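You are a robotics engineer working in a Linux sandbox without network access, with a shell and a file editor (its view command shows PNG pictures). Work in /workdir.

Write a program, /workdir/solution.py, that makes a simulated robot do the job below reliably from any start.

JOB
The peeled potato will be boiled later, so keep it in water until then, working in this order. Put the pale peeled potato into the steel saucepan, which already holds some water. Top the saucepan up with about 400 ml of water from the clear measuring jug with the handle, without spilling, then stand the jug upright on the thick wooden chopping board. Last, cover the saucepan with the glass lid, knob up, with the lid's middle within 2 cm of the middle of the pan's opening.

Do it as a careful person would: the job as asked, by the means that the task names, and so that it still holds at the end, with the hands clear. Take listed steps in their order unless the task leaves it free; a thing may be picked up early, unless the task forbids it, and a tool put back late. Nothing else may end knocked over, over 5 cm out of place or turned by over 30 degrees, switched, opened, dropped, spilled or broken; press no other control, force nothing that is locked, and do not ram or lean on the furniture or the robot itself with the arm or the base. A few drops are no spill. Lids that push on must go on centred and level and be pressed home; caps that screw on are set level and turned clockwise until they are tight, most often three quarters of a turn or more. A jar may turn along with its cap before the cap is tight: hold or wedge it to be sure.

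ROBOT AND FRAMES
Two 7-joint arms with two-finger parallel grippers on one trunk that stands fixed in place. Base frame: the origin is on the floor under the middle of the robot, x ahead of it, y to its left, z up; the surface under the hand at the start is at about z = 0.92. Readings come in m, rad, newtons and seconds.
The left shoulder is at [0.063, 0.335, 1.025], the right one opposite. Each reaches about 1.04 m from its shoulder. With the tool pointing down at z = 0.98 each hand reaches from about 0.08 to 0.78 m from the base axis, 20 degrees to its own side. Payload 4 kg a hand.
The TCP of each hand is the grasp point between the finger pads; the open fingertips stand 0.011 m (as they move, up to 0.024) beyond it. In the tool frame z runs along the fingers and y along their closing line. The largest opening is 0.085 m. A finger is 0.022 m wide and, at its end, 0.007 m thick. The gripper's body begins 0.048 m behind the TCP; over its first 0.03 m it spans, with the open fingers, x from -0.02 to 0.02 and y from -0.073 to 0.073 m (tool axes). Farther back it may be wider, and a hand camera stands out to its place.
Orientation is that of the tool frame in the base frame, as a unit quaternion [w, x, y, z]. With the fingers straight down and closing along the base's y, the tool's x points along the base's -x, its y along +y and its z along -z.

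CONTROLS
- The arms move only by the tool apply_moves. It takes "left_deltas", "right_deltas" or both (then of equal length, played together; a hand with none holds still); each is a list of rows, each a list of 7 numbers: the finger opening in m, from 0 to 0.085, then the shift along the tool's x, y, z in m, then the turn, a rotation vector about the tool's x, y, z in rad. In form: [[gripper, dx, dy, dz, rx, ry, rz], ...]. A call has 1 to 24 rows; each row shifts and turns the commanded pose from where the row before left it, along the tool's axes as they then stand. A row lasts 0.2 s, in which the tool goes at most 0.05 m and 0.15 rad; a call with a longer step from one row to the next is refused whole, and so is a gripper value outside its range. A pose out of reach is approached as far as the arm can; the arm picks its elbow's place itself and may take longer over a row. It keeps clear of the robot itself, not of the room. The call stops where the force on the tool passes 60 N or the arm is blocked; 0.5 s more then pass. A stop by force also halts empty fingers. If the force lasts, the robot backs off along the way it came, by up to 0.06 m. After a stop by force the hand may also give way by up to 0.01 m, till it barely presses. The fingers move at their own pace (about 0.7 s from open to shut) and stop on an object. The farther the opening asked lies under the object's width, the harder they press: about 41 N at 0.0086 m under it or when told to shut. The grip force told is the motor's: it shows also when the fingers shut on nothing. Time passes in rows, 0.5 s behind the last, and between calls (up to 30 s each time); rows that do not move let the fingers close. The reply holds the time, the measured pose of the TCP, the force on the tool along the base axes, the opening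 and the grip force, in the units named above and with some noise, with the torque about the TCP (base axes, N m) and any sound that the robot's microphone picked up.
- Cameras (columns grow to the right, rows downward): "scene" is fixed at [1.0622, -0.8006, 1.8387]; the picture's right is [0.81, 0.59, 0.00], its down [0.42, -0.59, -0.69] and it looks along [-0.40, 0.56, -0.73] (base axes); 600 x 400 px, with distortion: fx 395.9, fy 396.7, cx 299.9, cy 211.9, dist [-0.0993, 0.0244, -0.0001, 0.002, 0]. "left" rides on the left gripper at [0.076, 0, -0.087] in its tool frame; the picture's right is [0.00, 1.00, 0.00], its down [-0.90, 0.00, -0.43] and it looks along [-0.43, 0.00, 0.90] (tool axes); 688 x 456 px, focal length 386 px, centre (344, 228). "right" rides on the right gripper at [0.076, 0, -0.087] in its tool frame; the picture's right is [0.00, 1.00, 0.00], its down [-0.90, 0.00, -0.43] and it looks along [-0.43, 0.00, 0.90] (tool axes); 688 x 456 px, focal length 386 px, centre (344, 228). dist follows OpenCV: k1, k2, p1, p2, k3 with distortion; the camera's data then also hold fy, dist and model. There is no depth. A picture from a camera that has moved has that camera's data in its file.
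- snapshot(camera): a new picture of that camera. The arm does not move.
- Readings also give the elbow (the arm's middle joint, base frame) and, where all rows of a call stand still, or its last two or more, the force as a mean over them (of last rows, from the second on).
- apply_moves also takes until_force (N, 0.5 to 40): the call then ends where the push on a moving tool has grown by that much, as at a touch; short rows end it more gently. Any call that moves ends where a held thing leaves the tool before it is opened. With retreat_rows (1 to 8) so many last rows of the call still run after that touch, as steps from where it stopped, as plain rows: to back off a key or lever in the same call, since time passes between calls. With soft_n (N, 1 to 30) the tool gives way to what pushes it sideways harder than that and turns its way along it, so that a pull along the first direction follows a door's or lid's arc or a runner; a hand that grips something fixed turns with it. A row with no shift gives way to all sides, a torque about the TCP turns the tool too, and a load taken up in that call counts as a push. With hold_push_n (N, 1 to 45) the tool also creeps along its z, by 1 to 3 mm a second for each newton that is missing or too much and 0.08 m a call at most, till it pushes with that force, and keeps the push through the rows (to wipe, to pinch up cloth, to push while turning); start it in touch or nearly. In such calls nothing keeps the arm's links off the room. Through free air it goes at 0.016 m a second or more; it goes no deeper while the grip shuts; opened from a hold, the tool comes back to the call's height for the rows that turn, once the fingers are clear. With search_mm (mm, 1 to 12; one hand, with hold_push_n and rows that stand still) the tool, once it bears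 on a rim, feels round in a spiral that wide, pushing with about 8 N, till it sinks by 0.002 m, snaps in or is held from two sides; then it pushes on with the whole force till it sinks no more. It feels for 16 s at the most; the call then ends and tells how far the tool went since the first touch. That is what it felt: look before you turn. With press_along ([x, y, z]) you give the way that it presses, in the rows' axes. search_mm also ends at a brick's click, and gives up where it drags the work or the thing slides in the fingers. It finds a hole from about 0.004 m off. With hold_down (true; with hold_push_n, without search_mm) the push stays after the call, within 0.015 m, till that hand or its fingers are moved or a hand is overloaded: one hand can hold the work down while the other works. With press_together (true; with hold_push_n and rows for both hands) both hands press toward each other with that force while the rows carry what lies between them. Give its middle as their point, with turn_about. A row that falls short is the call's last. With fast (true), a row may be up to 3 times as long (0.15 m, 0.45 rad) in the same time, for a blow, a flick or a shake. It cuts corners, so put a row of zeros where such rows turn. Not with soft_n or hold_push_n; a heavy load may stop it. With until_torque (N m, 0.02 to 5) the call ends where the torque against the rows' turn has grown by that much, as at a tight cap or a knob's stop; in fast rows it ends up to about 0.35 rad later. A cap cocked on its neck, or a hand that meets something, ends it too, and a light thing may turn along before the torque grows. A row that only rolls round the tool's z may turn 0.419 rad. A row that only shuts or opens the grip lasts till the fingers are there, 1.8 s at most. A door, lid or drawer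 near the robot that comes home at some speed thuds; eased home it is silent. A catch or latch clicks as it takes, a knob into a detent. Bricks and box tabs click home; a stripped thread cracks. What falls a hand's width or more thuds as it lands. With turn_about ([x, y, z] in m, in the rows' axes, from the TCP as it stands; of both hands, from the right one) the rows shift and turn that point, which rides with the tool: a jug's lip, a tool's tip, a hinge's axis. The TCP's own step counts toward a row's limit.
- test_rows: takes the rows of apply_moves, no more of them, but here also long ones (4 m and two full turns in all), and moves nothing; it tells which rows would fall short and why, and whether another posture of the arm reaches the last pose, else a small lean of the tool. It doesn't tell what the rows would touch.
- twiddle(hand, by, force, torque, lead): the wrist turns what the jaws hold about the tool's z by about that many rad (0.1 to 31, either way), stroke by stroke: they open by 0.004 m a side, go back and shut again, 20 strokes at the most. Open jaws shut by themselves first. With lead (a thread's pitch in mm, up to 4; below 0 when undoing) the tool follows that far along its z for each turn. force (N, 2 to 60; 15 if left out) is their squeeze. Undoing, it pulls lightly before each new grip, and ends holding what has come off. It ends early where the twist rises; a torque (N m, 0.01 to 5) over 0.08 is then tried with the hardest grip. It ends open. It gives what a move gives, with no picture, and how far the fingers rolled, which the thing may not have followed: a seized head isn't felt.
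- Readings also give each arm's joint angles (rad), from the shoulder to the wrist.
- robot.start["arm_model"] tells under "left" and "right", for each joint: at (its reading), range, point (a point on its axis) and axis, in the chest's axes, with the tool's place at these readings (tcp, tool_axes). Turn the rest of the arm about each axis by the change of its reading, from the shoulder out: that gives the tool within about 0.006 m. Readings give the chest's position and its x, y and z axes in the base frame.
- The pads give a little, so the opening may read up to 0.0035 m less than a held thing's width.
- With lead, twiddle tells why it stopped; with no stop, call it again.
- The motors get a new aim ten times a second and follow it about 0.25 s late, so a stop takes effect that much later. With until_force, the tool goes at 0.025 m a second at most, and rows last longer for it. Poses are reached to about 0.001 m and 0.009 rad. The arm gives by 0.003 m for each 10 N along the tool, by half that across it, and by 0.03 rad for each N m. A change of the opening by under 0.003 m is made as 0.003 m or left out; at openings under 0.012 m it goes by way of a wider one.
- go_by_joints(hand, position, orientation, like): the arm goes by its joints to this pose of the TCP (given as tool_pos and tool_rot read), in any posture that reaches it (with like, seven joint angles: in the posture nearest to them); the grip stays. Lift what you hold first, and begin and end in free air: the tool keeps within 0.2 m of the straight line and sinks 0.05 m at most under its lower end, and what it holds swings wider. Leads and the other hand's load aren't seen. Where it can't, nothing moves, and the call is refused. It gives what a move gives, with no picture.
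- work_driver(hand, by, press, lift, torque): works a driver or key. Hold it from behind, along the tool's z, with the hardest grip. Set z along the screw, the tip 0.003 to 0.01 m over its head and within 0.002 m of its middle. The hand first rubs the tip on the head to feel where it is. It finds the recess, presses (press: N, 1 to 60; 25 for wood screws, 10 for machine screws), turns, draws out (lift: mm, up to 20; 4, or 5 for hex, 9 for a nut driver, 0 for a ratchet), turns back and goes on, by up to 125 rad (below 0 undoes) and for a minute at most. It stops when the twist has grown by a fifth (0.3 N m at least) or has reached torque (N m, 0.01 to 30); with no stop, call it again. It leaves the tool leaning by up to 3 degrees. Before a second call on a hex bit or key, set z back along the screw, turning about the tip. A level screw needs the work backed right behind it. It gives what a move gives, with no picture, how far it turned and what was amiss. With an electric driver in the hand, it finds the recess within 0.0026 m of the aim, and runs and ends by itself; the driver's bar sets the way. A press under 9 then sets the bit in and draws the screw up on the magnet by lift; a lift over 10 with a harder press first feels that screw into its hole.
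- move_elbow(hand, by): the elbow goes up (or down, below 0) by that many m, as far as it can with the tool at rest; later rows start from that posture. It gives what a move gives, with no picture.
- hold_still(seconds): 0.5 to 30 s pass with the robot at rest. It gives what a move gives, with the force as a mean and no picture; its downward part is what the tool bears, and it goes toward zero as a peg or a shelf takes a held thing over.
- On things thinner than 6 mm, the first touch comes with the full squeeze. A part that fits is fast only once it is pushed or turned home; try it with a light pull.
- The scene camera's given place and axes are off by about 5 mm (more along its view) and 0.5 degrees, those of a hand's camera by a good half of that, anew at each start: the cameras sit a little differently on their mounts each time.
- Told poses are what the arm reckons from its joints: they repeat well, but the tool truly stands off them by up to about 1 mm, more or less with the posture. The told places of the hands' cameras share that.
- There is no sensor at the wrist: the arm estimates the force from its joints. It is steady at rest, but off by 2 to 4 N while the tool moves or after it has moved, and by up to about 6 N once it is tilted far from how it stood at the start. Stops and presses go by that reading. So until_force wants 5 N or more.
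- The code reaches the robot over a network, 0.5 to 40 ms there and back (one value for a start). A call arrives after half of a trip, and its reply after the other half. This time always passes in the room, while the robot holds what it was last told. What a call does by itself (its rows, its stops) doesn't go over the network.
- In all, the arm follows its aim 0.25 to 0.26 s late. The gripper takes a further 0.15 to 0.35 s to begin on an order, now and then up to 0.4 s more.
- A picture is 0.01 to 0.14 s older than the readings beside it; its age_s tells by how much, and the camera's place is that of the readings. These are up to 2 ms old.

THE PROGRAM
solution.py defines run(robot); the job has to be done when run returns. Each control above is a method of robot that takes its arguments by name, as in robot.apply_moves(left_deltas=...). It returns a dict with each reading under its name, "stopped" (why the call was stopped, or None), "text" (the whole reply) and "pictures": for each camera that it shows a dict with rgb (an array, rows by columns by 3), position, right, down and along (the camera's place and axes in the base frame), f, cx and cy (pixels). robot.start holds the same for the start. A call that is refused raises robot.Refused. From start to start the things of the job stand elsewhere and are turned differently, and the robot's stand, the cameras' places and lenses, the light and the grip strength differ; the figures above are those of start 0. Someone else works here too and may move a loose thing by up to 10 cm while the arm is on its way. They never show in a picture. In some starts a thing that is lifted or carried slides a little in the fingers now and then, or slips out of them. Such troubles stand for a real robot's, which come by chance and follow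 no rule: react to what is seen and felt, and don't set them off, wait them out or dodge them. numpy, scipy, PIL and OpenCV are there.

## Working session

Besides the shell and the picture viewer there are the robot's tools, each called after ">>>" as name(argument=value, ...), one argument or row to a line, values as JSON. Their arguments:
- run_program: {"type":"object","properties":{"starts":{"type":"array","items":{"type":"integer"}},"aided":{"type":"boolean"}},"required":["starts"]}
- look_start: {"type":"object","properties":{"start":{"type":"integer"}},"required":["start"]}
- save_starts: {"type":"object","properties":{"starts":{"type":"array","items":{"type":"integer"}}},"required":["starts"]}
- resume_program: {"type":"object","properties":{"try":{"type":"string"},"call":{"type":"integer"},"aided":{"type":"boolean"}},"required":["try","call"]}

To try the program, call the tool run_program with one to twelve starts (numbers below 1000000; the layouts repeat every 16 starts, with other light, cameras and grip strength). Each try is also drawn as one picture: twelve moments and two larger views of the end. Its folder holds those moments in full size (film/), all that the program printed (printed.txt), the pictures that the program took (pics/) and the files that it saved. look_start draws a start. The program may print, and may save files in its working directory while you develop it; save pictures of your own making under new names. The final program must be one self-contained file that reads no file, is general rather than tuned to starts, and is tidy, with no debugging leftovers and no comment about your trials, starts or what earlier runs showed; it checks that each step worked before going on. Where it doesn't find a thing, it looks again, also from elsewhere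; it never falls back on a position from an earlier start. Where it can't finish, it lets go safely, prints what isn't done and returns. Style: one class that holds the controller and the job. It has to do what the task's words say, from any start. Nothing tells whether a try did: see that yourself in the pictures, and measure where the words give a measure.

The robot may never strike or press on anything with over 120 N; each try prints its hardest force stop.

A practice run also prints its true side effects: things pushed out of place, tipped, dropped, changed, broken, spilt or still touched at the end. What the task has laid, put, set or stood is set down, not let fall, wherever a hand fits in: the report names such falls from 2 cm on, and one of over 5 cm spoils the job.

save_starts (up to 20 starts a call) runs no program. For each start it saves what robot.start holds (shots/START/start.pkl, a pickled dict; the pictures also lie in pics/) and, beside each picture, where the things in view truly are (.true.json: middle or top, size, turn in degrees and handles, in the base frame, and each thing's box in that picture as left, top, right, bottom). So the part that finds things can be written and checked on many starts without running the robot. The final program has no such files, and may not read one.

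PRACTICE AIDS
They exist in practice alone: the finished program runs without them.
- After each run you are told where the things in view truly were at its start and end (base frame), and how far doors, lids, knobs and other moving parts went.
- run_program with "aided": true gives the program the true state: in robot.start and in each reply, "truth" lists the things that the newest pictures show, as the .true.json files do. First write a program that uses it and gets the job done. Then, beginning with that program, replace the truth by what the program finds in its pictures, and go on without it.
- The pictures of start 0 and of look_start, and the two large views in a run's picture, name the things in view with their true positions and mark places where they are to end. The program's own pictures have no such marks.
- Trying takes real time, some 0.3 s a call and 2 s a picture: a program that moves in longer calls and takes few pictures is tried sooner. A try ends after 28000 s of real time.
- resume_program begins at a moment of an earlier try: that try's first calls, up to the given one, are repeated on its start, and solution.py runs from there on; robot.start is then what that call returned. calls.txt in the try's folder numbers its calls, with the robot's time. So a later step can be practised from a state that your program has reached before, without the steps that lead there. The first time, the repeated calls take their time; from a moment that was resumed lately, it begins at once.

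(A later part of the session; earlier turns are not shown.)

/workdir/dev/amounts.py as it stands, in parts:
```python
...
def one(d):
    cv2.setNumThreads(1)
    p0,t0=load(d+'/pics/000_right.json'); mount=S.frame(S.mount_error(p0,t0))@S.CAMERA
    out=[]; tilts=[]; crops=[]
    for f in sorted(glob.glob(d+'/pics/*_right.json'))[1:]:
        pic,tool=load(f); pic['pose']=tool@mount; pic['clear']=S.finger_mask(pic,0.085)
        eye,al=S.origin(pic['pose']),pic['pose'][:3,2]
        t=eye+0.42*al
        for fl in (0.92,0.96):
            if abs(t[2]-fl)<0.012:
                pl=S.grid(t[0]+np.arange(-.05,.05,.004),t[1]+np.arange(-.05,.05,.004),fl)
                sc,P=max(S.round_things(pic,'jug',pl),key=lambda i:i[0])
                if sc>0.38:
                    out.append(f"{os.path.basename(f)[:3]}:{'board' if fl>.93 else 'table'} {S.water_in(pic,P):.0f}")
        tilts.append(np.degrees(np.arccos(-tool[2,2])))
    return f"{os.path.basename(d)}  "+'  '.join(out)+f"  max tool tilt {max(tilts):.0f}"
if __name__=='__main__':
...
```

View /tmp/v/ends.png

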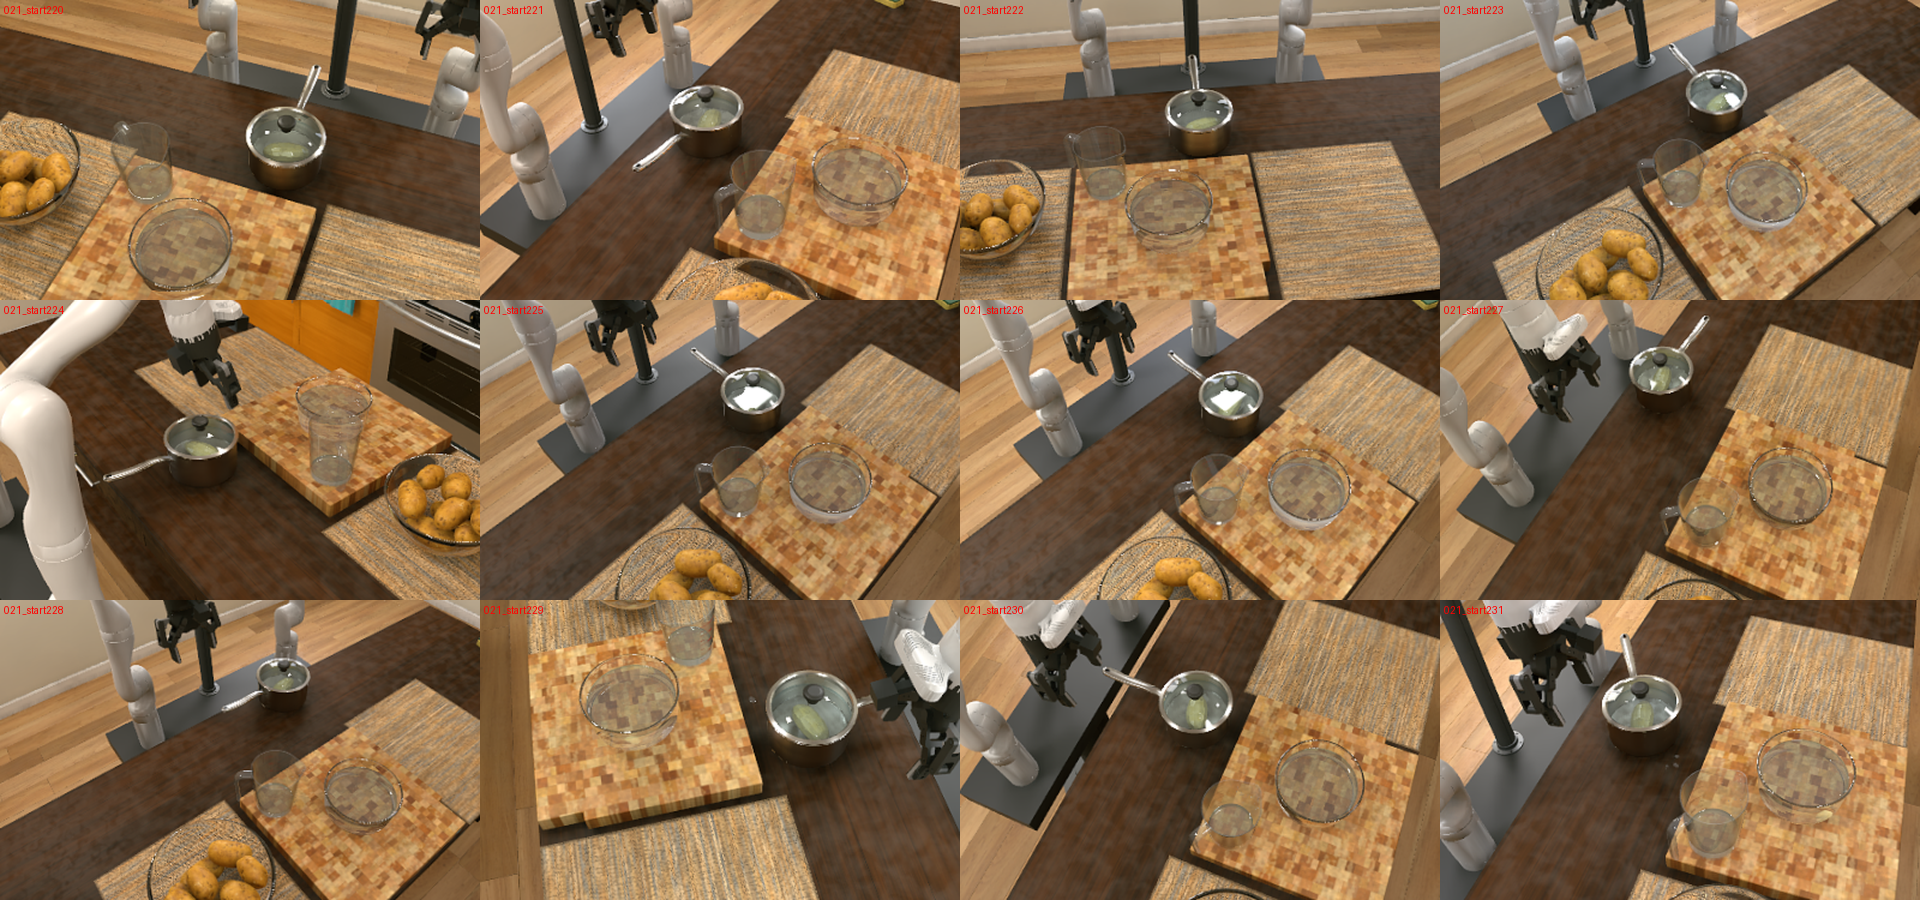

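```bash
cd /workdir; ls runs/021_start220/pics | grep right.png | tr '\n' ' '; python - <<'E'
from PIL import Image, ImageDraw
import glob
def P(s,n): return Image.open(glob.glob(f'/workdir/runs/021_start{s}/pics/{n}*.png')[0]).convert('RGB')
def last(s,h,k=-1): return sorted(glob.glob(f'/workdir/runs/021_start{s}/pics/*_{h}.png'))[k]
fs=[last(220,'right',-2),glob.glob('/workdir/runs/021_start220/pics/046*.png')[0],glob.glob('/workdir/runs/021_start225/pics/111*.png')[0],glob.glob('/workdir/runs/021_start227/pics/113*.png')[0],last(229,'right'),last(231,'left')]
im=Image.new('RGB',(688*3,456*2))
for i,f in enumerate(fs):
    a=Image.open(f).convert('RGB'); ImageDraw.Draw(a).text((4,4),f[14:],fill='red'); im.paste(a,(i%3*688,i//3*456))
im.save('/tmp/v/m.png')
E
```

```text
000_right.png 005_right.png 008_right.png 011_right.png 029_right.png 035_right.png 042_right.png 044_right.png 046_right.png 050_right.png 052_right.png 055_right.png 057_right.png 060_right.png 064_right.png 067_right.png 072_right.png 076_right.png 078_right.png 081_right.png 083_right.png 086_right.png 092_right.png 098_right.png 109_right.png 113_right.png 133_right.png 142_right.png 
```

View /tmp/v/m.png

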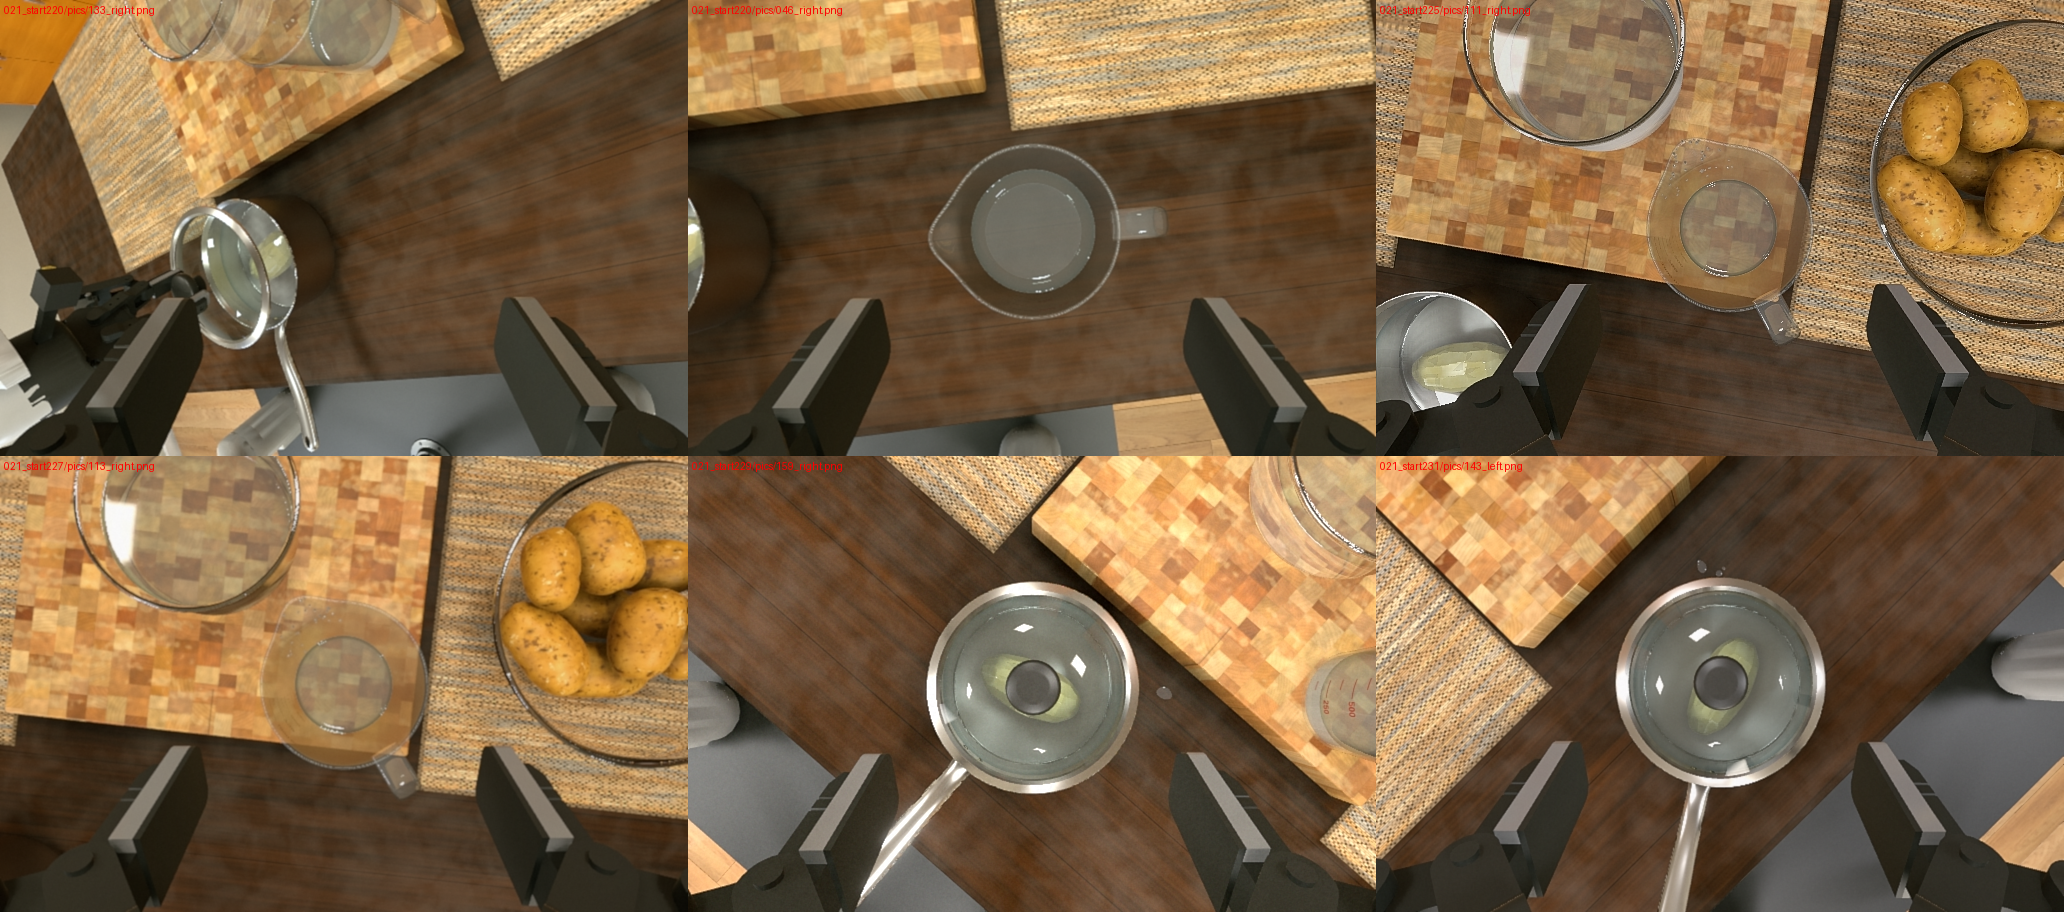

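```bash
cd /workdir; sed -i 's/abs(t\[2\]-fl)<0.012/abs(t[2]-fl)<0.019/; s/max tool tilt {max(tilts):.0f}"/max tool tilt {max(tilts):.0f} mount {np.round((S.origin(mount)-S.origin(S.CAMERA))*1000,1)}"/' dev/amounts.py; python dev/amounts.py 019 021; cat > dev/drops.py <<'E'
import sys,glob,os,json
from PIL import Image, ImageDraw
ds=[d for p in sys.argv[1:] for d in sorted(glob.glob(f'/workdir/runs/{p}_start*'))]
W=330
im=Image.new('RGB',(6*W,((len(ds)+5)//6)*W))
for i,d in enumerate(ds):
    f=sorted(glob.glob(d+'/pics/*.png'))[-1]
    a=Image.open(f).convert('RGB').crop((344-200,228-200,344+200,228+200)).resize((W,W),Image.LANCZOS)
    ImageDraw.Draw(a).text((4,4),os.path.basename(d),fill='red')
    im.paste(a,(i%6*W,i//6*W))
im.save('/tmp/v/m.png')
E
python dev/drops.py 019 021
```

```text
019_start208  075:table 517  084:table 512  137:board 62  max tool tilt 69 mount [0.4 2.7 5.1]
019_start209  046:table 512  055:table 512  094:table 521  102:table 517  152:board 65  max tool tilt 70 mount [ 2.1 -2.9 -4.2]
019_start210  046:table 512  055:table 512  110:board 62  max tool tilt 69 mount [-0.2  2.   4.7]
019_start211  048:table 563  056:table 559  111:board 127  max tool tilt 65 mount [ 1.4  1.2 -3.6]
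019_start212  048:table 540  056:table 535  091:table 535  099:table 535  152:board 100  max tool tilt 67 mount [ 3.3 -0.3  0.5]
019_start213  046:table 512  055:table 517  109:board 81  max tool tilt 69 mount [ 1.6  1.5 -3.1]
019_start214  011:table 1105  046:table 531  055:table 535  109:board 92  max tool tilt 72 mount [-0.6  1.5  5.8]
019_start215  046:table 494  056:table 498  113:board 42  max tool tilt 70 mount [ 3.8  0.1 -0.7]
019_start216  049:table 494  058:table 503  113:board 62  max tool tilt 71 mount [-1.1 -1.4  2.6]
019_start217  046:table 503  055:table 498  089:table 503  097:table 503  151:board 62  max tool tilt 70 mount [-0.7  0.3  2.5]
019_start218  046:table 526  055:table 531  110:board 85  max tool tilt 68 mount [ 5.2 -0.2 -4.4]
019_start219  046:table 477  055:table 477  110:board 31  max tool tilt 72 mount [-1.   0.2 -0. ]
021_start220  046:table 554  055:table 554  109:board 100  max tool tilt 67 mount [-4.8 -1.4 10.9]
021_start221  047:table 577  056:table 587  112:board 135  max tool tilt 64 mount [-2.4  3.1 -1.5]
021_start222  047:table 477  053:table 1110  056:table 481  109:board 46  max tool tilt 72 mount [-2.7 -2.1  1.5]
021_start223  047:table 549  056:table 554  110:board 112  max tool tilt 68 mount [ 0.1 -0.2 -6.6]
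021_start224  047:table 498  056:table 494  110:board 58  max tool tilt 70 mount [-4.3  1.5  4. ]
021_start225  046:table 577  055:table 573  111:board 77  max tool tilt 64 mount [-1.3 -4.5 -1. ]
021_start226  046:table 498  055:table 498  110:board 62  max tool tilt 70 mount [ 3.1  0.5 -4.4]
021_start227  049:table 563  058:table 559  113:board 135  max tool tilt 65 mount [-0.7  0.6  0.9]
021_start228  049:table 507  058:table 507  113:board 85  max tool tilt 70 mount [-4.8 -1.7  2.8]
021_start229  046:table 549  055:table 549  109:board 112  max tool tilt 66 mount [ 0.6 -0.7  3.3]
021_start230  046:table 568  055:table 573  110:board 135  max tool tilt 65 mount [ 3.4 -0.5 -4.3]
021_start231  047:table 568  055:table 568  109:board 123  max tool tilt 65 mount [ 5.1  0.9 -2.6]
```

View /tmp/v/m.png

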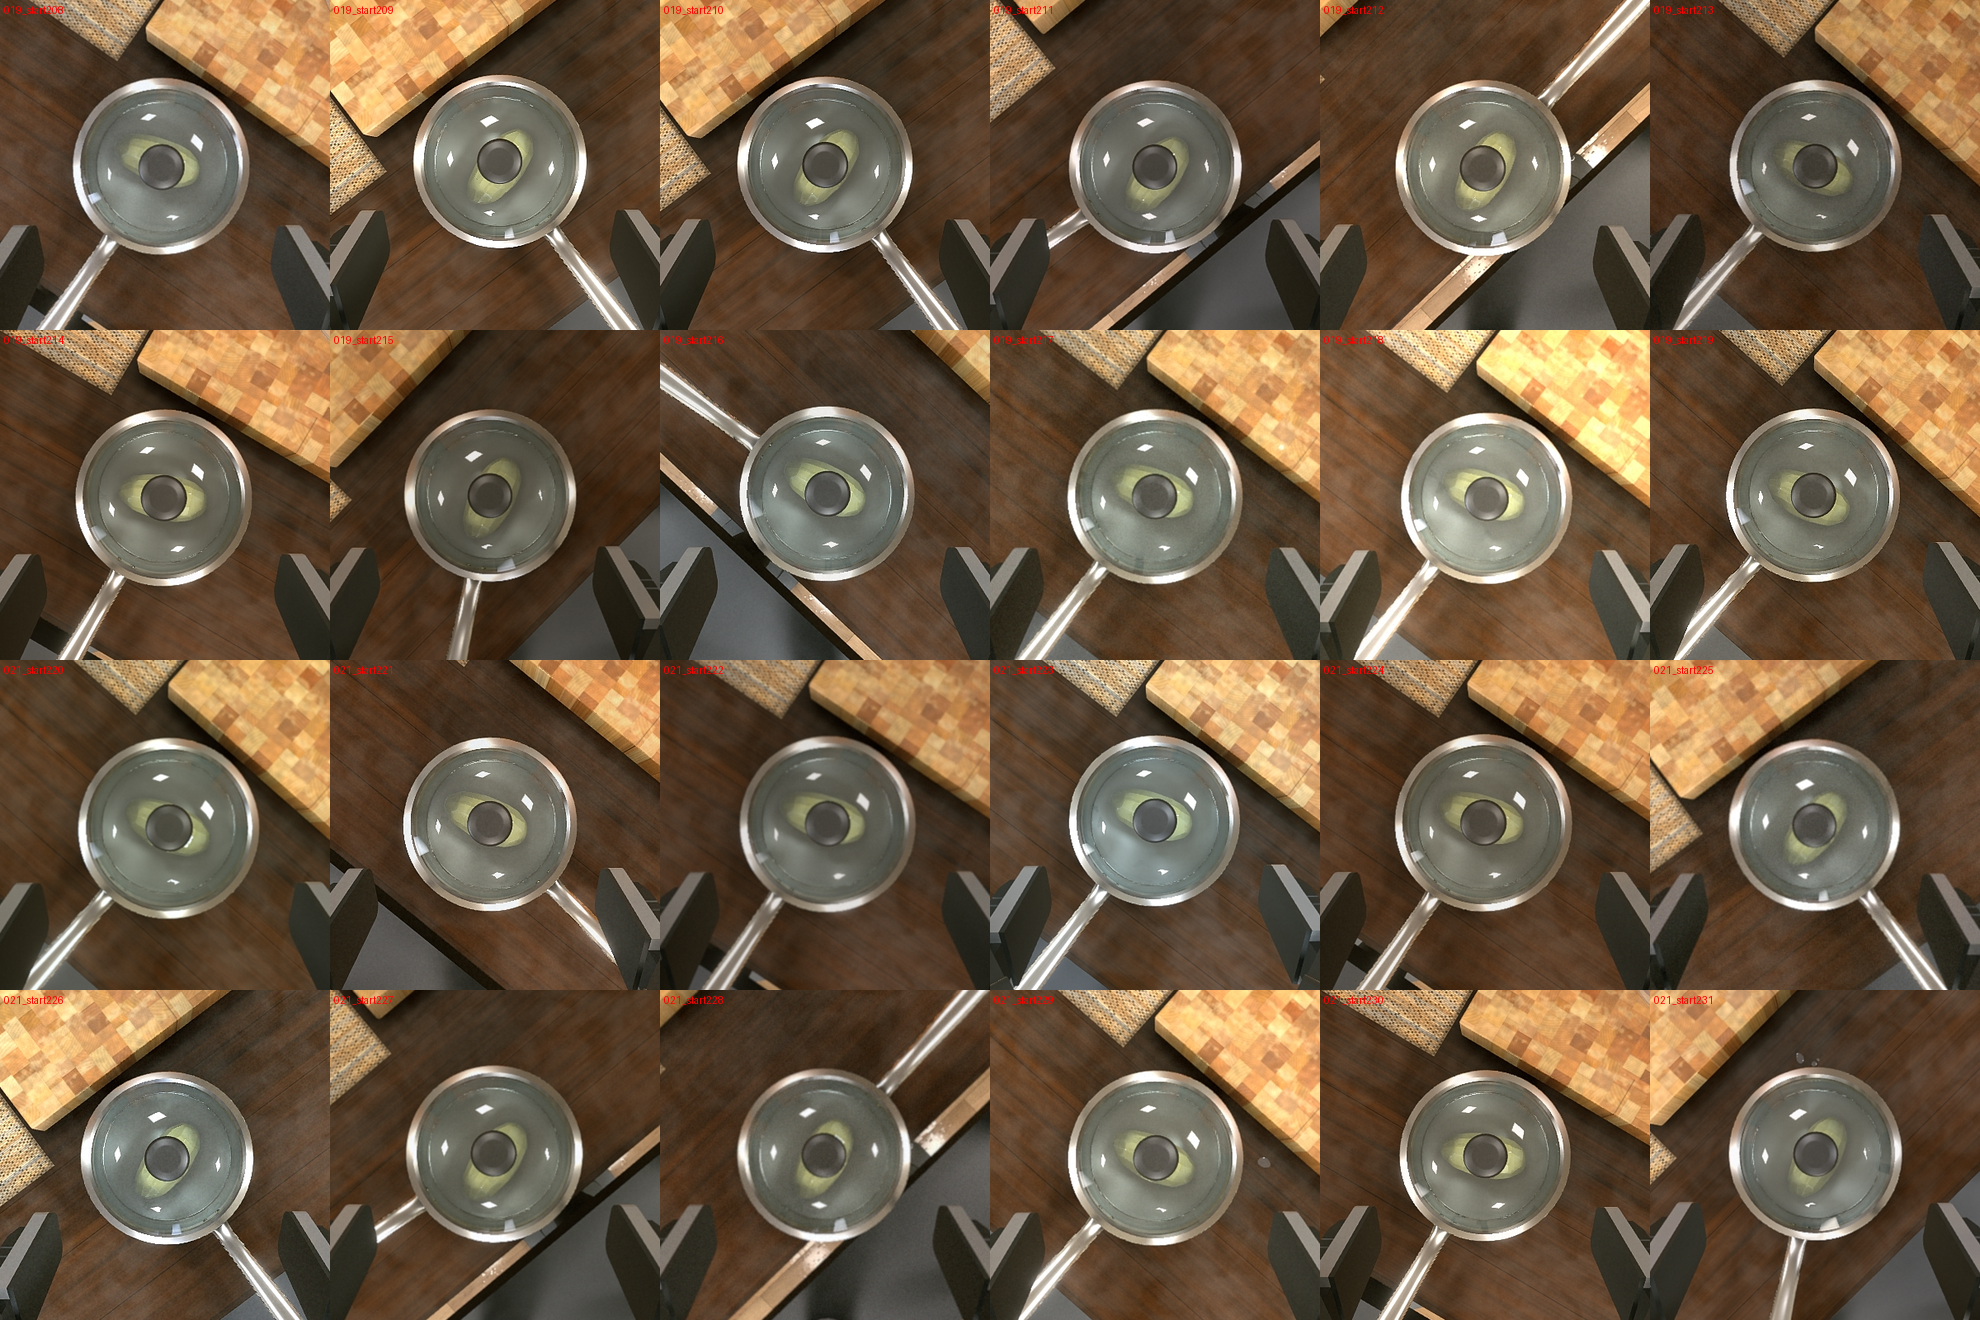

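>>> run_program(
  starts=[1232,1233,1234,1235,1236,1237,1238,1239,1240,1241,1242,1243],
)

```text
start 1232: the program ran to its end; ended at 212 s after 119 calls; force stops 0; side effects: none; picture: runs/022_start1232/film.png
truly, at the start (base frame, m): peeled potato middle [0.74, 0.019, 0.982], turned -71.0 degrees; saucepan middle [0.437, -0.02, 0.969], turned 180.0 degrees; measuring jug middle [0.429, -0.452, 0.992], turned -21.0 degrees; chopping board middle [0.859, -0.128, 0.94], turned -90.0 degrees; saucepan lid middle [0.405, 0.335, 0.949], turned 148.0 degrees
truly, at the end (base frame, m): saucepan middle [0.437, -0.02, 0.969], turned 180.0 degrees; measuring jug middle [0.712, -0.282, 1.032], turned -122.0 degrees; chopping board middle [0.859, -0.128, 0.94], turned -90.0 degrees; saucepan lid middle [0.521, -0.019, 1.036], turned 110.0 degrees
Done.

start 1233: the program ran to its end; ended at 213 s after 121 calls; force stops 0; side effects: none; picture: runs/022_start1233/film.png
truly, at the start (base frame, m): peeled potato middle [0.69, 0.069, 0.982], turned -71.0 degrees; saucepan middle [0.387, 0.03, 0.969], turned 180.0 degrees; measuring jug middle [0.413, -0.283, 0.992], turned -39.0 degrees; chopping board middle [0.809, -0.078, 0.94], turned -90.0 degrees; saucepan lid middle [0.343, 0.293, 0.949], turned -46.0 degrees
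truly, at the end (base frame, m): saucepan middle [0.387, 0.03, 0.969], turned 180.0 degrees; measuring jug middle [0.66, -0.231, 1.032], turned -122.0 degrees; chopping board middle [0.809, -0.078, 0.94], turned -90.0 degrees; saucepan lid middle [0.47, 0.03, 1.035], turned -74.0 degrees
Done.

start 1234: the program ran to its end; ended at 203 s after 119 calls; force stops 0; side effects: none; picture: runs/022_start1234/film.png
truly, at the start (base frame, m): peeled potato middle [0.69, 0.069, 0.982], turned -71.0 degrees; saucepan middle [0.387, 0.03, 0.969], turned 180.0 degrees; measuring jug middle [0.419, -0.319, 0.992], turned 64.0 degrees; chopping board middle [0.809, -0.078, 0.94], turned -90.0 degrees; saucepan lid middle [0.327, 0.25, 0.949], turned -7.0 degrees
truly, at the end (base frame, m): saucepan middle [0.387, 0.03, 0.969], turned 180.0 degrees; measuring jug middle [0.66, -0.23, 1.032], turned -122.0 degrees; chopping board middle [0.809, -0.078, 0.94], turned -90.0 degrees; saucepan lid middle [0.471, 0.031, 1.035], turned -26.0 degrees
Done.

start 1235: the program ran to its end; ended at 424 s after 248 calls; force stops 0; side effects: none; picture: runs/022_start1235/film.png
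truly, at the start (base frame, m): peeled potato middle [0.69, 0.019, 0.982], turned -71.0 degrees; saucepan middle [0.371, 0.171, 0.969], turned 84.0 degrees; measuring jug middle [0.368, -0.288, 0.992], turned 26.0 degrees; chopping board middle [0.809, -0.128, 0.94], turned -90.0 degrees; saucepan lid middle [0.354, 0.469, 0.949], turned -93.0 degrees
truly, at the end (base frame, m): saucepan middle [0.383, 0.169, 0.969], turned 75.0 degrees; measuring jug middle [0.656, -0.276, 1.032], turned -140.0 degrees; chopping board middle [0.809, -0.128, 0.94], turned -90.0 degrees; saucepan lid middle [0.356, 0.39, 0.987], turned -97.0 degrees
Trouble (cover the saucepan): the lid is not seen where it was
Trouble (cover the saucepan): the lid did not come to rest where it should
Trouble (cover the saucepan): not seen: lid
Trouble (cover the saucepan): not seen: lid
Trouble (cover the saucepan): not seen: lid
Trouble (cover the saucepan): not seen: lid
Trouble (cover the saucepan): not seen: lid
Not done: cover the saucepan

start 1236: the program ran to its end; ended at 333 s after 194 calls; force stops 0; side effects: none; picture: runs/022_start1236/film.png
truly, at the start (base frame, m): peeled potato middle [0.69, 0.069, 0.982], turned -71.0 degrees; saucepan middle [0.326, 0.002, 0.969], turned -86.0 degrees; measuring jug middle [0.327, -0.388, 0.992], turned 102.0 degrees; chopping board middle [0.809, -0.078, 0.94], turned -90.0 degrees; saucepan lid middle [0.372, 0.386, 0.949], turned -64.0 degrees
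truly, at the end (base frame, m): saucepan middle [0.326, 0.002, 0.969], turned -86.0 degrees; measuring jug middle [0.658, -0.24, 1.032], turned -122.0 degrees; chopping board middle [0.809, -0.078, 0.94], turned -90.0 degrees; saucepan lid middle [0.322, 0.086, 1.035], turned -132.0 degrees
Trouble (pour the water and stand the jug on the board): the jug has slid too far in the fingers
Trouble (cover the saucepan): the lid is not seen where it was
Trouble (cover the saucepan): the lid slipped out of the fingers
Done.

start 1237: the program ran to its end; ended at 210 s after 119 calls; force stops 0; side effects: none; picture: runs/022_start1237/film.png
truly, at the start (base frame, m): peeled potato middle [0.64, 0.019, 0.982], turned -71.0 degrees; saucepan middle [0.337, -0.02, 0.969], turned 180.0 degrees; measuring jug middle [0.379, -0.238, 0.992], turned -94.0 degrees; chopping board middle [0.759, -0.128, 0.94], turned -90.0 degrees; saucepan lid middle [0.386, 0.33, 0.949], turned 92.0 degrees
truly, at the end (base frame, m): saucepan middle [0.337, -0.02, 0.969], turned 180.0 degrees; measuring jug middle [0.608, -0.279, 1.032], turned -142.0 degrees; chopping board middle [0.759, -0.128, 0.94], turned -90.0 degrees; saucepan lid middle [0.421, -0.019, 1.036], turned 48.0 degrees
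Done.

start 1238: the program ran to its end; ended at 209 s after 119 calls; force stops 0; side effects: none; picture: runs/022_start1238/film.png
truly, at the start (base frame, m): peeled potato middle [0.74, -0.031, 0.982], turned -71.0 degrees; saucepan middle [0.437, -0.07, 0.969], turned 180.0 degrees; measuring jug middle [0.42, -0.323, 0.992], turned -84.0 degrees; chopping board middle [0.859, -0.178, 0.94], turned -90.0 degrees; saucepan lid middle [0.454, 0.32, 0.949], turned 159.0 degrees
truly, at the end (base frame, m): saucepan middle [0.437, -0.07, 0.969], turned 180.0 degrees; measuring jug middle [0.717, -0.334, 1.032], turned -101.0 degrees; chopping board middle [0.859, -0.178, 0.94], turned -90.0 degrees; saucepan lid middle [0.52, -0.071, 1.035], turned 119.0 degrees
Done.

start 1239: the program ran to its end; ended at 218 s after 122 calls; force stops 0; side effects: none; picture: runs/022_start1239/film.png
truly, at the start (base frame, m): peeled potato middle [0.64, 0.069, 0.982], turned -71.0 degrees; saucepan middle [0.327, 0.091, 0.969], turned 122.0 degrees; measuring jug middle [0.362, -0.348, 0.992], turned -11.0 degrees; chopping board middle [0.759, -0.078, 0.94], turned -90.0 degrees; saucepan lid middle [0.327, 0.531, 0.949], turned 102.0 degrees
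truly, at the end (base frame, m): saucepan middle [0.327, 0.091, 0.969], turned 122.0 degrees; measuring jug middle [0.612, -0.23, 1.032], turned -125.0 degrees; chopping board middle [0.759, -0.078, 0.94], turned -90.0 degrees; saucepan lid middle [0.372, 0.021, 1.035], turned 18.0 degrees; potato middle [0.675, -0.416, 0.992], turned -134.0 degrees
Done.

start 1240: the program ran to its end; ended at 277 s after 161 calls; force stops 0; side effects: none; picture: runs/022_start1240/film.png
truly, at the start (base frame, m): peeled potato middle [0.69, 0.019, 0.982], turned -71.0 degrees; saucepan middle [0.35, 0.025, 0.969], turned 97.0 degrees; measuring jug middle [0.439, -0.432, 0.992], turned 140.0 degrees; chopping board middle [0.809, -0.128, 0.94], turned -90.0 degrees; saucepan lid middle [0.368, 0.499, 0.949], turned 160.0 degrees
truly, at the end (base frame, m): saucepan middle [0.35, 0.025, 0.969], turned 97.0 degrees; measuring jug middle [0.657, -0.279, 1.032], turned -122.0 degrees; chopping board middle [0.809, -0.128, 0.94], turned -90.0 degrees; saucepan lid middle [0.361, -0.057, 1.035], turned 82.0 degrees
Trouble (cover the saucepan): the lid slipped out of the fingers
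Trouble (cover the saucepan): the lid slipped out of the fingers
Done.

start 1241: the program ran to its end; ended at 268 s after 156 calls; force stops 0; side effects: none; picture: runs/022_start1241/film.png
truly, at the start (base frame, m): peeled potato middle [0.69, 0.019, 0.982], turned -71.0 degrees; saucepan middle [0.387, -0.02, 0.969], turned 180.0 degrees; measuring jug middle [0.431, -0.437, 0.992], turned -14.0 degrees; chopping board middle [0.809, -0.128, 0.94], turned -90.0 degrees; saucepan lid middle [0.36, 0.336, 0.949], turned 161.0 degrees
truly, at the end (base frame, m): saucepan middle [0.387, -0.02, 0.969], turned 180.0 degrees; measuring jug middle [0.657, -0.281, 1.032], turned -122.0 degrees; chopping board middle [0.809, -0.128, 0.94], turned -90.0 degrees; saucepan lid middle [0.47, -0.02, 1.035], turned 127.0 degrees
Trouble (cover the saucepan): the lid is not seen where it was
Trouble (cover the saucepan): the lid slipped out of the fingers
Done.

start 1242: the program ran to its end; ended at 219 s after 120 calls; force stops 0; side effects: none; picture: runs/022_start1242/film.png
truly, at the start (base frame, m): peeled potato middle [0.69, 0.019, 0.982], turned -71.0 degrees; saucepan middle [0.387, -0.02, 0.969], turned 180.0 degrees; measuring jug middle [0.398, -0.413, 0.992], turned -48.0 degrees; chopping board middle [0.809, -0.128, 0.94], turned -90.0 degrees; saucepan lid middle [0.38, 0.262, 0.949], turned 116.0 degrees
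truly, at the end (base frame, m): saucepan middle [0.387, -0.02, 0.969], turned 180.0 degrees; measuring jug middle [0.655, -0.28, 1.032], turned -141.0 degrees; chopping board middle [0.809, -0.128, 0.94], turned -90.0 degrees; saucepan lid middle [0.469, -0.019, 1.035], turned 90.0 degrees
Done.

start 1243: the program ran to its end; ended at 213 s after 120 calls; force stops 0; side effects: none; picture: runs/022_start1243/film.png
truly, at the start (base frame, m): peeled potato middle [0.64, 0.019, 0.982], turned -71.0 degrees; saucepan middle [0.337, -0.02, 0.969], turned 180.0 degrees; measuring jug middle [0.325, -0.266, 0.992], turned 124.0 degrees; chopping board middle [0.759, -0.128, 0.94], turned -90.0 degrees; saucepan lid middle [0.356, 0.22, 0.949], turned -75.0 degrees
truly, at the end (base frame, m): saucepan middle [0.337, -0.02, 0.969], turned 180.0 degrees; measuring jug middle [0.611, -0.287, 1.032], turned -122.0 degrees; chopping board middle [0.759, -0.128, 0.94], turned -90.0 degrees; saucepan lid middle [0.419, -0.02, 1.036], turned -99.0 degrees
Done.
```

>>> run_program(
  starts=[50044,50045,50046,50047,50048,50049,50050,50051,50052,50053,50054,50055],
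)

```text
start 50044: the program ran to its end; ended at 230 s after 134 calls; force stops 0; side effects: none; picture: runs/023_start50044/film.png
truly, at the start (base frame, m): peeled potato middle [0.64, 0.019, 0.982], turned -71.0 degrees; saucepan middle [0.337, -0.02, 0.969], turned 180.0 degrees; measuring jug middle [0.392, -0.393, 0.992], turned -93.0 degrees; chopping board middle [0.759, -0.128, 0.94], turned -90.0 degrees; saucepan lid middle [0.371, 0.362, 0.949], turned 92.0 degrees
truly, at the end (base frame, m): saucepan middle [0.337, -0.02, 0.969], turned 180.0 degrees; measuring jug middle [0.611, -0.285, 1.032], turned -121.0 degrees; chopping board middle [0.759, -0.128, 0.94], turned -90.0 degrees; saucepan lid middle [0.421, -0.021, 1.035], turned 36.0 degrees
Trouble (cover the saucepan): the lid is not seen where it was
Done.

start 50045: the program ran to its end; ended at 217 s after 122 calls; force stops 0; side effects: none; picture: runs/023_start50045/film.png
truly, at the start (base frame, m): peeled potato middle [0.69, 0.019, 0.982], turned -71.0 degrees; saucepan middle [0.401, -0.137, 0.969], turned -96.0 degrees; measuring jug middle [0.322, -0.442, 0.992], turned 95.0 degrees; chopping board middle [0.809, -0.128, 0.94], turned -90.0 degrees; saucepan lid middle [0.369, 0.454, 0.949], turned -165.0 degrees
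truly, at the end (base frame, m): saucepan middle [0.401, -0.137, 0.969], turned -96.0 degrees; measuring jug middle [0.659, -0.282, 1.032], turned -121.0 degrees; chopping board middle [0.809, -0.128, 0.94], turned -90.0 degrees; saucepan lid middle [0.41, -0.053, 1.036], turned 126.0 degrees
Done.

start 50046: the program ran to its end; ended at 207 s after 118 calls; force stops 0; side effects: none; picture: runs/023_start50046/film.png
truly, at the start (base frame, m): peeled potato middle [0.74, 0.019, 0.982], turned -71.0 degrees; saucepan middle [0.437, -0.02, 0.969], turned 180.0 degrees; measuring jug middle [0.402, -0.206, 0.992], turned -168.0 degrees; chopping board middle [0.859, -0.128, 0.94], turned -90.0 degrees; saucepan lid middle [0.377, 0.472, 0.949], turned 95.0 degrees
truly, at the end (base frame, m): saucepan middle [0.437, -0.02, 0.969], turned 180.0 degrees; measuring jug middle [0.7, -0.277, 1.032], turned -142.0 degrees; chopping board middle [0.859, -0.128, 0.94], turned -90.0 degrees; saucepan lid middle [0.521, -0.02, 1.035], turned 34.0 degrees
Done.

start 50047: the program ran to its end; ended at 208 s after 119 calls; force stops 0; side effects: none; picture: runs/023_start50047/film.png
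truly, at the start (base frame, m): peeled potato middle [0.69, 0.019, 0.982], turned -71.0 degrees; saucepan middle [0.387, -0.02, 0.969], turned 180.0 degrees; measuring jug middle [0.379, -0.24, 0.992], turned -82.0 degrees; chopping board middle [0.809, -0.128, 0.94], turned -90.0 degrees; saucepan lid middle [0.344, 0.329, 0.949], turned 1.0 degrees
truly, at the end (base frame, m): saucepan middle [0.387, -0.02, 0.969], turned 180.0 degrees; measuring jug middle [0.661, -0.282, 1.032], turned -121.0 degrees; chopping board middle [0.809, -0.128, 0.94], turned -90.0 degrees; saucepan lid middle [0.469, -0.021, 1.036], turned -40.0 degrees
Done.

start 50048: the program ran to its end; ended at 220 s after 119 calls; force stops 0; side effects: none; picture: runs/023_start50048/film.png
truly, at the start (base frame, m): peeled potato middle [0.74, 0.019, 0.982], turned -71.0 degrees; saucepan middle [0.437, -0.02, 0.969], turned 180.0 degrees; measuring jug middle [0.429, -0.452, 0.992], turned -21.0 degrees; chopping board middle [0.859, -0.128, 0.94], turned -90.0 degrees; saucepan lid middle [0.405, 0.335, 0.949], turned 148.0 degrees
truly, at the end (base frame, m): saucepan middle [0.437, -0.02, 0.969], turned 180.0 degrees; measuring jug middle [0.711, -0.281, 1.032], turned -123.0 degrees; chopping board middle [0.859, -0.128, 0.94], turned -90.0 degrees; saucepan lid middle [0.52, -0.02, 1.035], turned 111.0 degrees
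Done.

start 50049: the program ran to its end; ended at 220 s after 122 calls; force stops 0; side effects: none; picture: runs/023_start50049/film.png
truly, at the start (base frame, m): peeled potato middle [0.69, 0.069, 0.982], turned -71.0 degrees; saucepan middle [0.387, 0.03, 0.969], turned 180.0 degrees; measuring jug middle [0.413, -0.283, 0.992], turned -39.0 degrees; chopping board middle [0.809, -0.078, 0.94], turned -90.0 degrees; saucepan lid middle [0.343, 0.293, 0.949], turned -46.0 degrees
truly, at the end (base frame, m): saucepan middle [0.387, 0.03, 0.969], turned 180.0 degrees; measuring jug middle [0.66, -0.232, 1.032], turned -121.0 degrees; chopping board middle [0.809, -0.078, 0.94], turned -90.0 degrees; saucepan lid middle [0.471, 0.031, 1.036], turned -74.0 degrees
Done.

start 50050: the program ran to its end; ended at 222 s after 134 calls; force stops 0; side effects: none; picture: runs/023_start50050/film.png
truly, at the start (base frame, m): peeled potato middle [0.69, 0.069, 0.982], turned -71.0 degrees; saucepan middle [0.387, 0.03, 0.969], turned 180.0 degrees; measuring jug middle [0.419, -0.319, 0.992], turned 64.0 degrees; chopping board middle [0.809, -0.078, 0.94], turned -90.0 degrees; saucepan lid middle [0.327, 0.25, 0.949], turned -7.0 degrees
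truly, at the end (base frame, m): saucepan middle [0.387, 0.03, 0.969], turned 180.0 degrees; measuring jug middle [0.657, -0.243, 1.032], turned -122.0 degrees; chopping board middle [0.809, -0.078, 0.94], turned -90.0 degrees; saucepan lid middle [0.47, 0.031, 1.036], turned -23.0 degrees
Trouble (cover the saucepan): the lid is not seen where it was
Done.

start 50051: the program ran to its end; ended at 385 s after 207 calls; force stops 0; side effects: none; picture: runs/023_start50051/film.png
truly, at the start (base frame, m): peeled potato middle [0.69, 0.019, 0.982], turned -71.0 degrees; saucepan middle [0.371, 0.171, 0.969], turned 84.0 degrees; measuring jug middle [0.368, -0.288, 0.992], turned 26.0 degrees; chopping board middle [0.809, -0.128, 0.94], turned -90.0 degrees; saucepan lid middle [0.354, 0.469, 0.949], turned -93.0 degrees
truly, at the end (base frame, m): saucepan middle [0.37, 0.171, 0.969], turned 85.0 degrees; measuring jug middle [0.65, -0.27, 1.032], turned 177.0 degrees; chopping board middle [0.809, -0.128, 0.94], turned -90.0 degrees; saucepan lid middle [0.361, 0.088, 1.036], turned -144.0 degrees
Trouble (pour the water and stand the jug on the board): the jug has slid too far in the fingers
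Trouble (pour the water and stand the jug on the board): the jug has slid too far in the fingers
Trouble (cover the saucepan): the lid is not seen where it was
Done.

start 50052: the program ran to its end; ended at 233 s after 136 calls; force stops 0; side effects: none; picture: runs/023_start50052/film.png
truly, at the start (base frame, m): peeled potato middle [0.69, 0.069, 0.982], turned -71.0 degrees; saucepan middle [0.326, 0.002, 0.969], turned -86.0 degrees; measuring jug middle [0.327, -0.388, 0.992], turned 102.0 degrees; chopping board middle [0.809, -0.078, 0.94], turned -90.0 degrees; saucepan lid middle [0.372, 0.386, 0.949], turned -64.0 degrees
truly, at the end (base frame, m): saucepan middle [0.326, 0.002, 0.969], turned -86.0 degrees; measuring jug middle [0.654, -0.238, 1.032], turned -141.0 degrees; chopping board middle [0.809, -0.078, 0.94], turned -90.0 degrees; saucepan lid middle [0.321, 0.085, 1.035], turned -106.0 degrees
Trouble (cover the saucepan): the lid is not seen where it was
Done.

start 50053: the program ran to its end; ended at 209 s after 119 calls; force stops 0; side effects: none; picture: runs/023_start50053/film.png
truly, at the start (base frame, m): peeled potato middle [0.64, 0.019, 0.982], turned -71.0 degrees; saucepan middle [0.337, -0.02, 0.969], turned 180.0 degrees; measuring jug middle [0.379, -0.238, 0.992], turned -94.0 degrees; chopping board middle [0.759, -0.128, 0.94], turned -90.0 degrees; saucepan lid middle [0.386, 0.33, 0.949], turned 92.0 degrees
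truly, at the end (base frame, m): saucepan middle [0.337, -0.02, 0.969], turned 180.0 degrees; measuring jug middle [0.607, -0.278, 1.032], turned -142.0 degrees; chopping board middle [0.759, -0.128, 0.94], turned -90.0 degrees; saucepan lid middle [0.419, -0.019, 1.036], turned 48.0 degrees
Done.

start 50054: the program ran to its end; ended at 208 s after 119 calls; force stops 0; side effects: none; picture: runs/023_start50054/film.png
truly, at the start (base frame, m): peeled potato middle [0.74, -0.031, 0.982], turned -71.0 degrees; saucepan middle [0.437, -0.07, 0.969], turned 180.0 degrees; measuring jug middle [0.42, -0.323, 0.992], turned -84.0 degrees; chopping board middle [0.859, -0.178, 0.94], turned -90.0 degrees; saucepan lid middle [0.454, 0.32, 0.949], turned 159.0 degrees
truly, at the end (base frame, m): saucepan middle [0.437, -0.07, 0.969], turned 180.0 degrees; measuring jug middle [0.712, -0.333, 1.032], turned -121.0 degrees; chopping board middle [0.859, -0.178, 0.94], turned -90.0 degrees; saucepan lid middle [0.52, -0.069, 1.035], turned 120.0 degrees
Done.

start 50055: the program ran to its end; ended at 220 s after 123 calls; force stops 0; side effects: none; picture: runs/023_start50055/film.png
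truly, at the start (base frame, m): peeled potato middle [0.64, 0.069, 0.982], turned -71.0 degrees; saucepan middle [0.327, 0.091, 0.969], turned 122.0 degrees; measuring jug middle [0.362, -0.348, 0.992], turned -11.0 degrees; chopping board middle [0.759, -0.078, 0.94], turned -90.0 degrees; saucepan lid middle [0.327, 0.531, 0.949], turned 102.0 degrees
truly, at the end (base frame, m): saucepan middle [0.327, 0.091, 0.969], turned 122.0 degrees; measuring jug middle [0.602, -0.236, 1.032], turned -142.0 degrees; chopping board middle [0.759, -0.078, 0.94], turned -90.0 degrees; saucepan lid middle [0.372, 0.022, 1.036], turned 19.0 degrees; potato middle [0.675, -0.416, 0.992], turned -134.0 degrees
Done.
```

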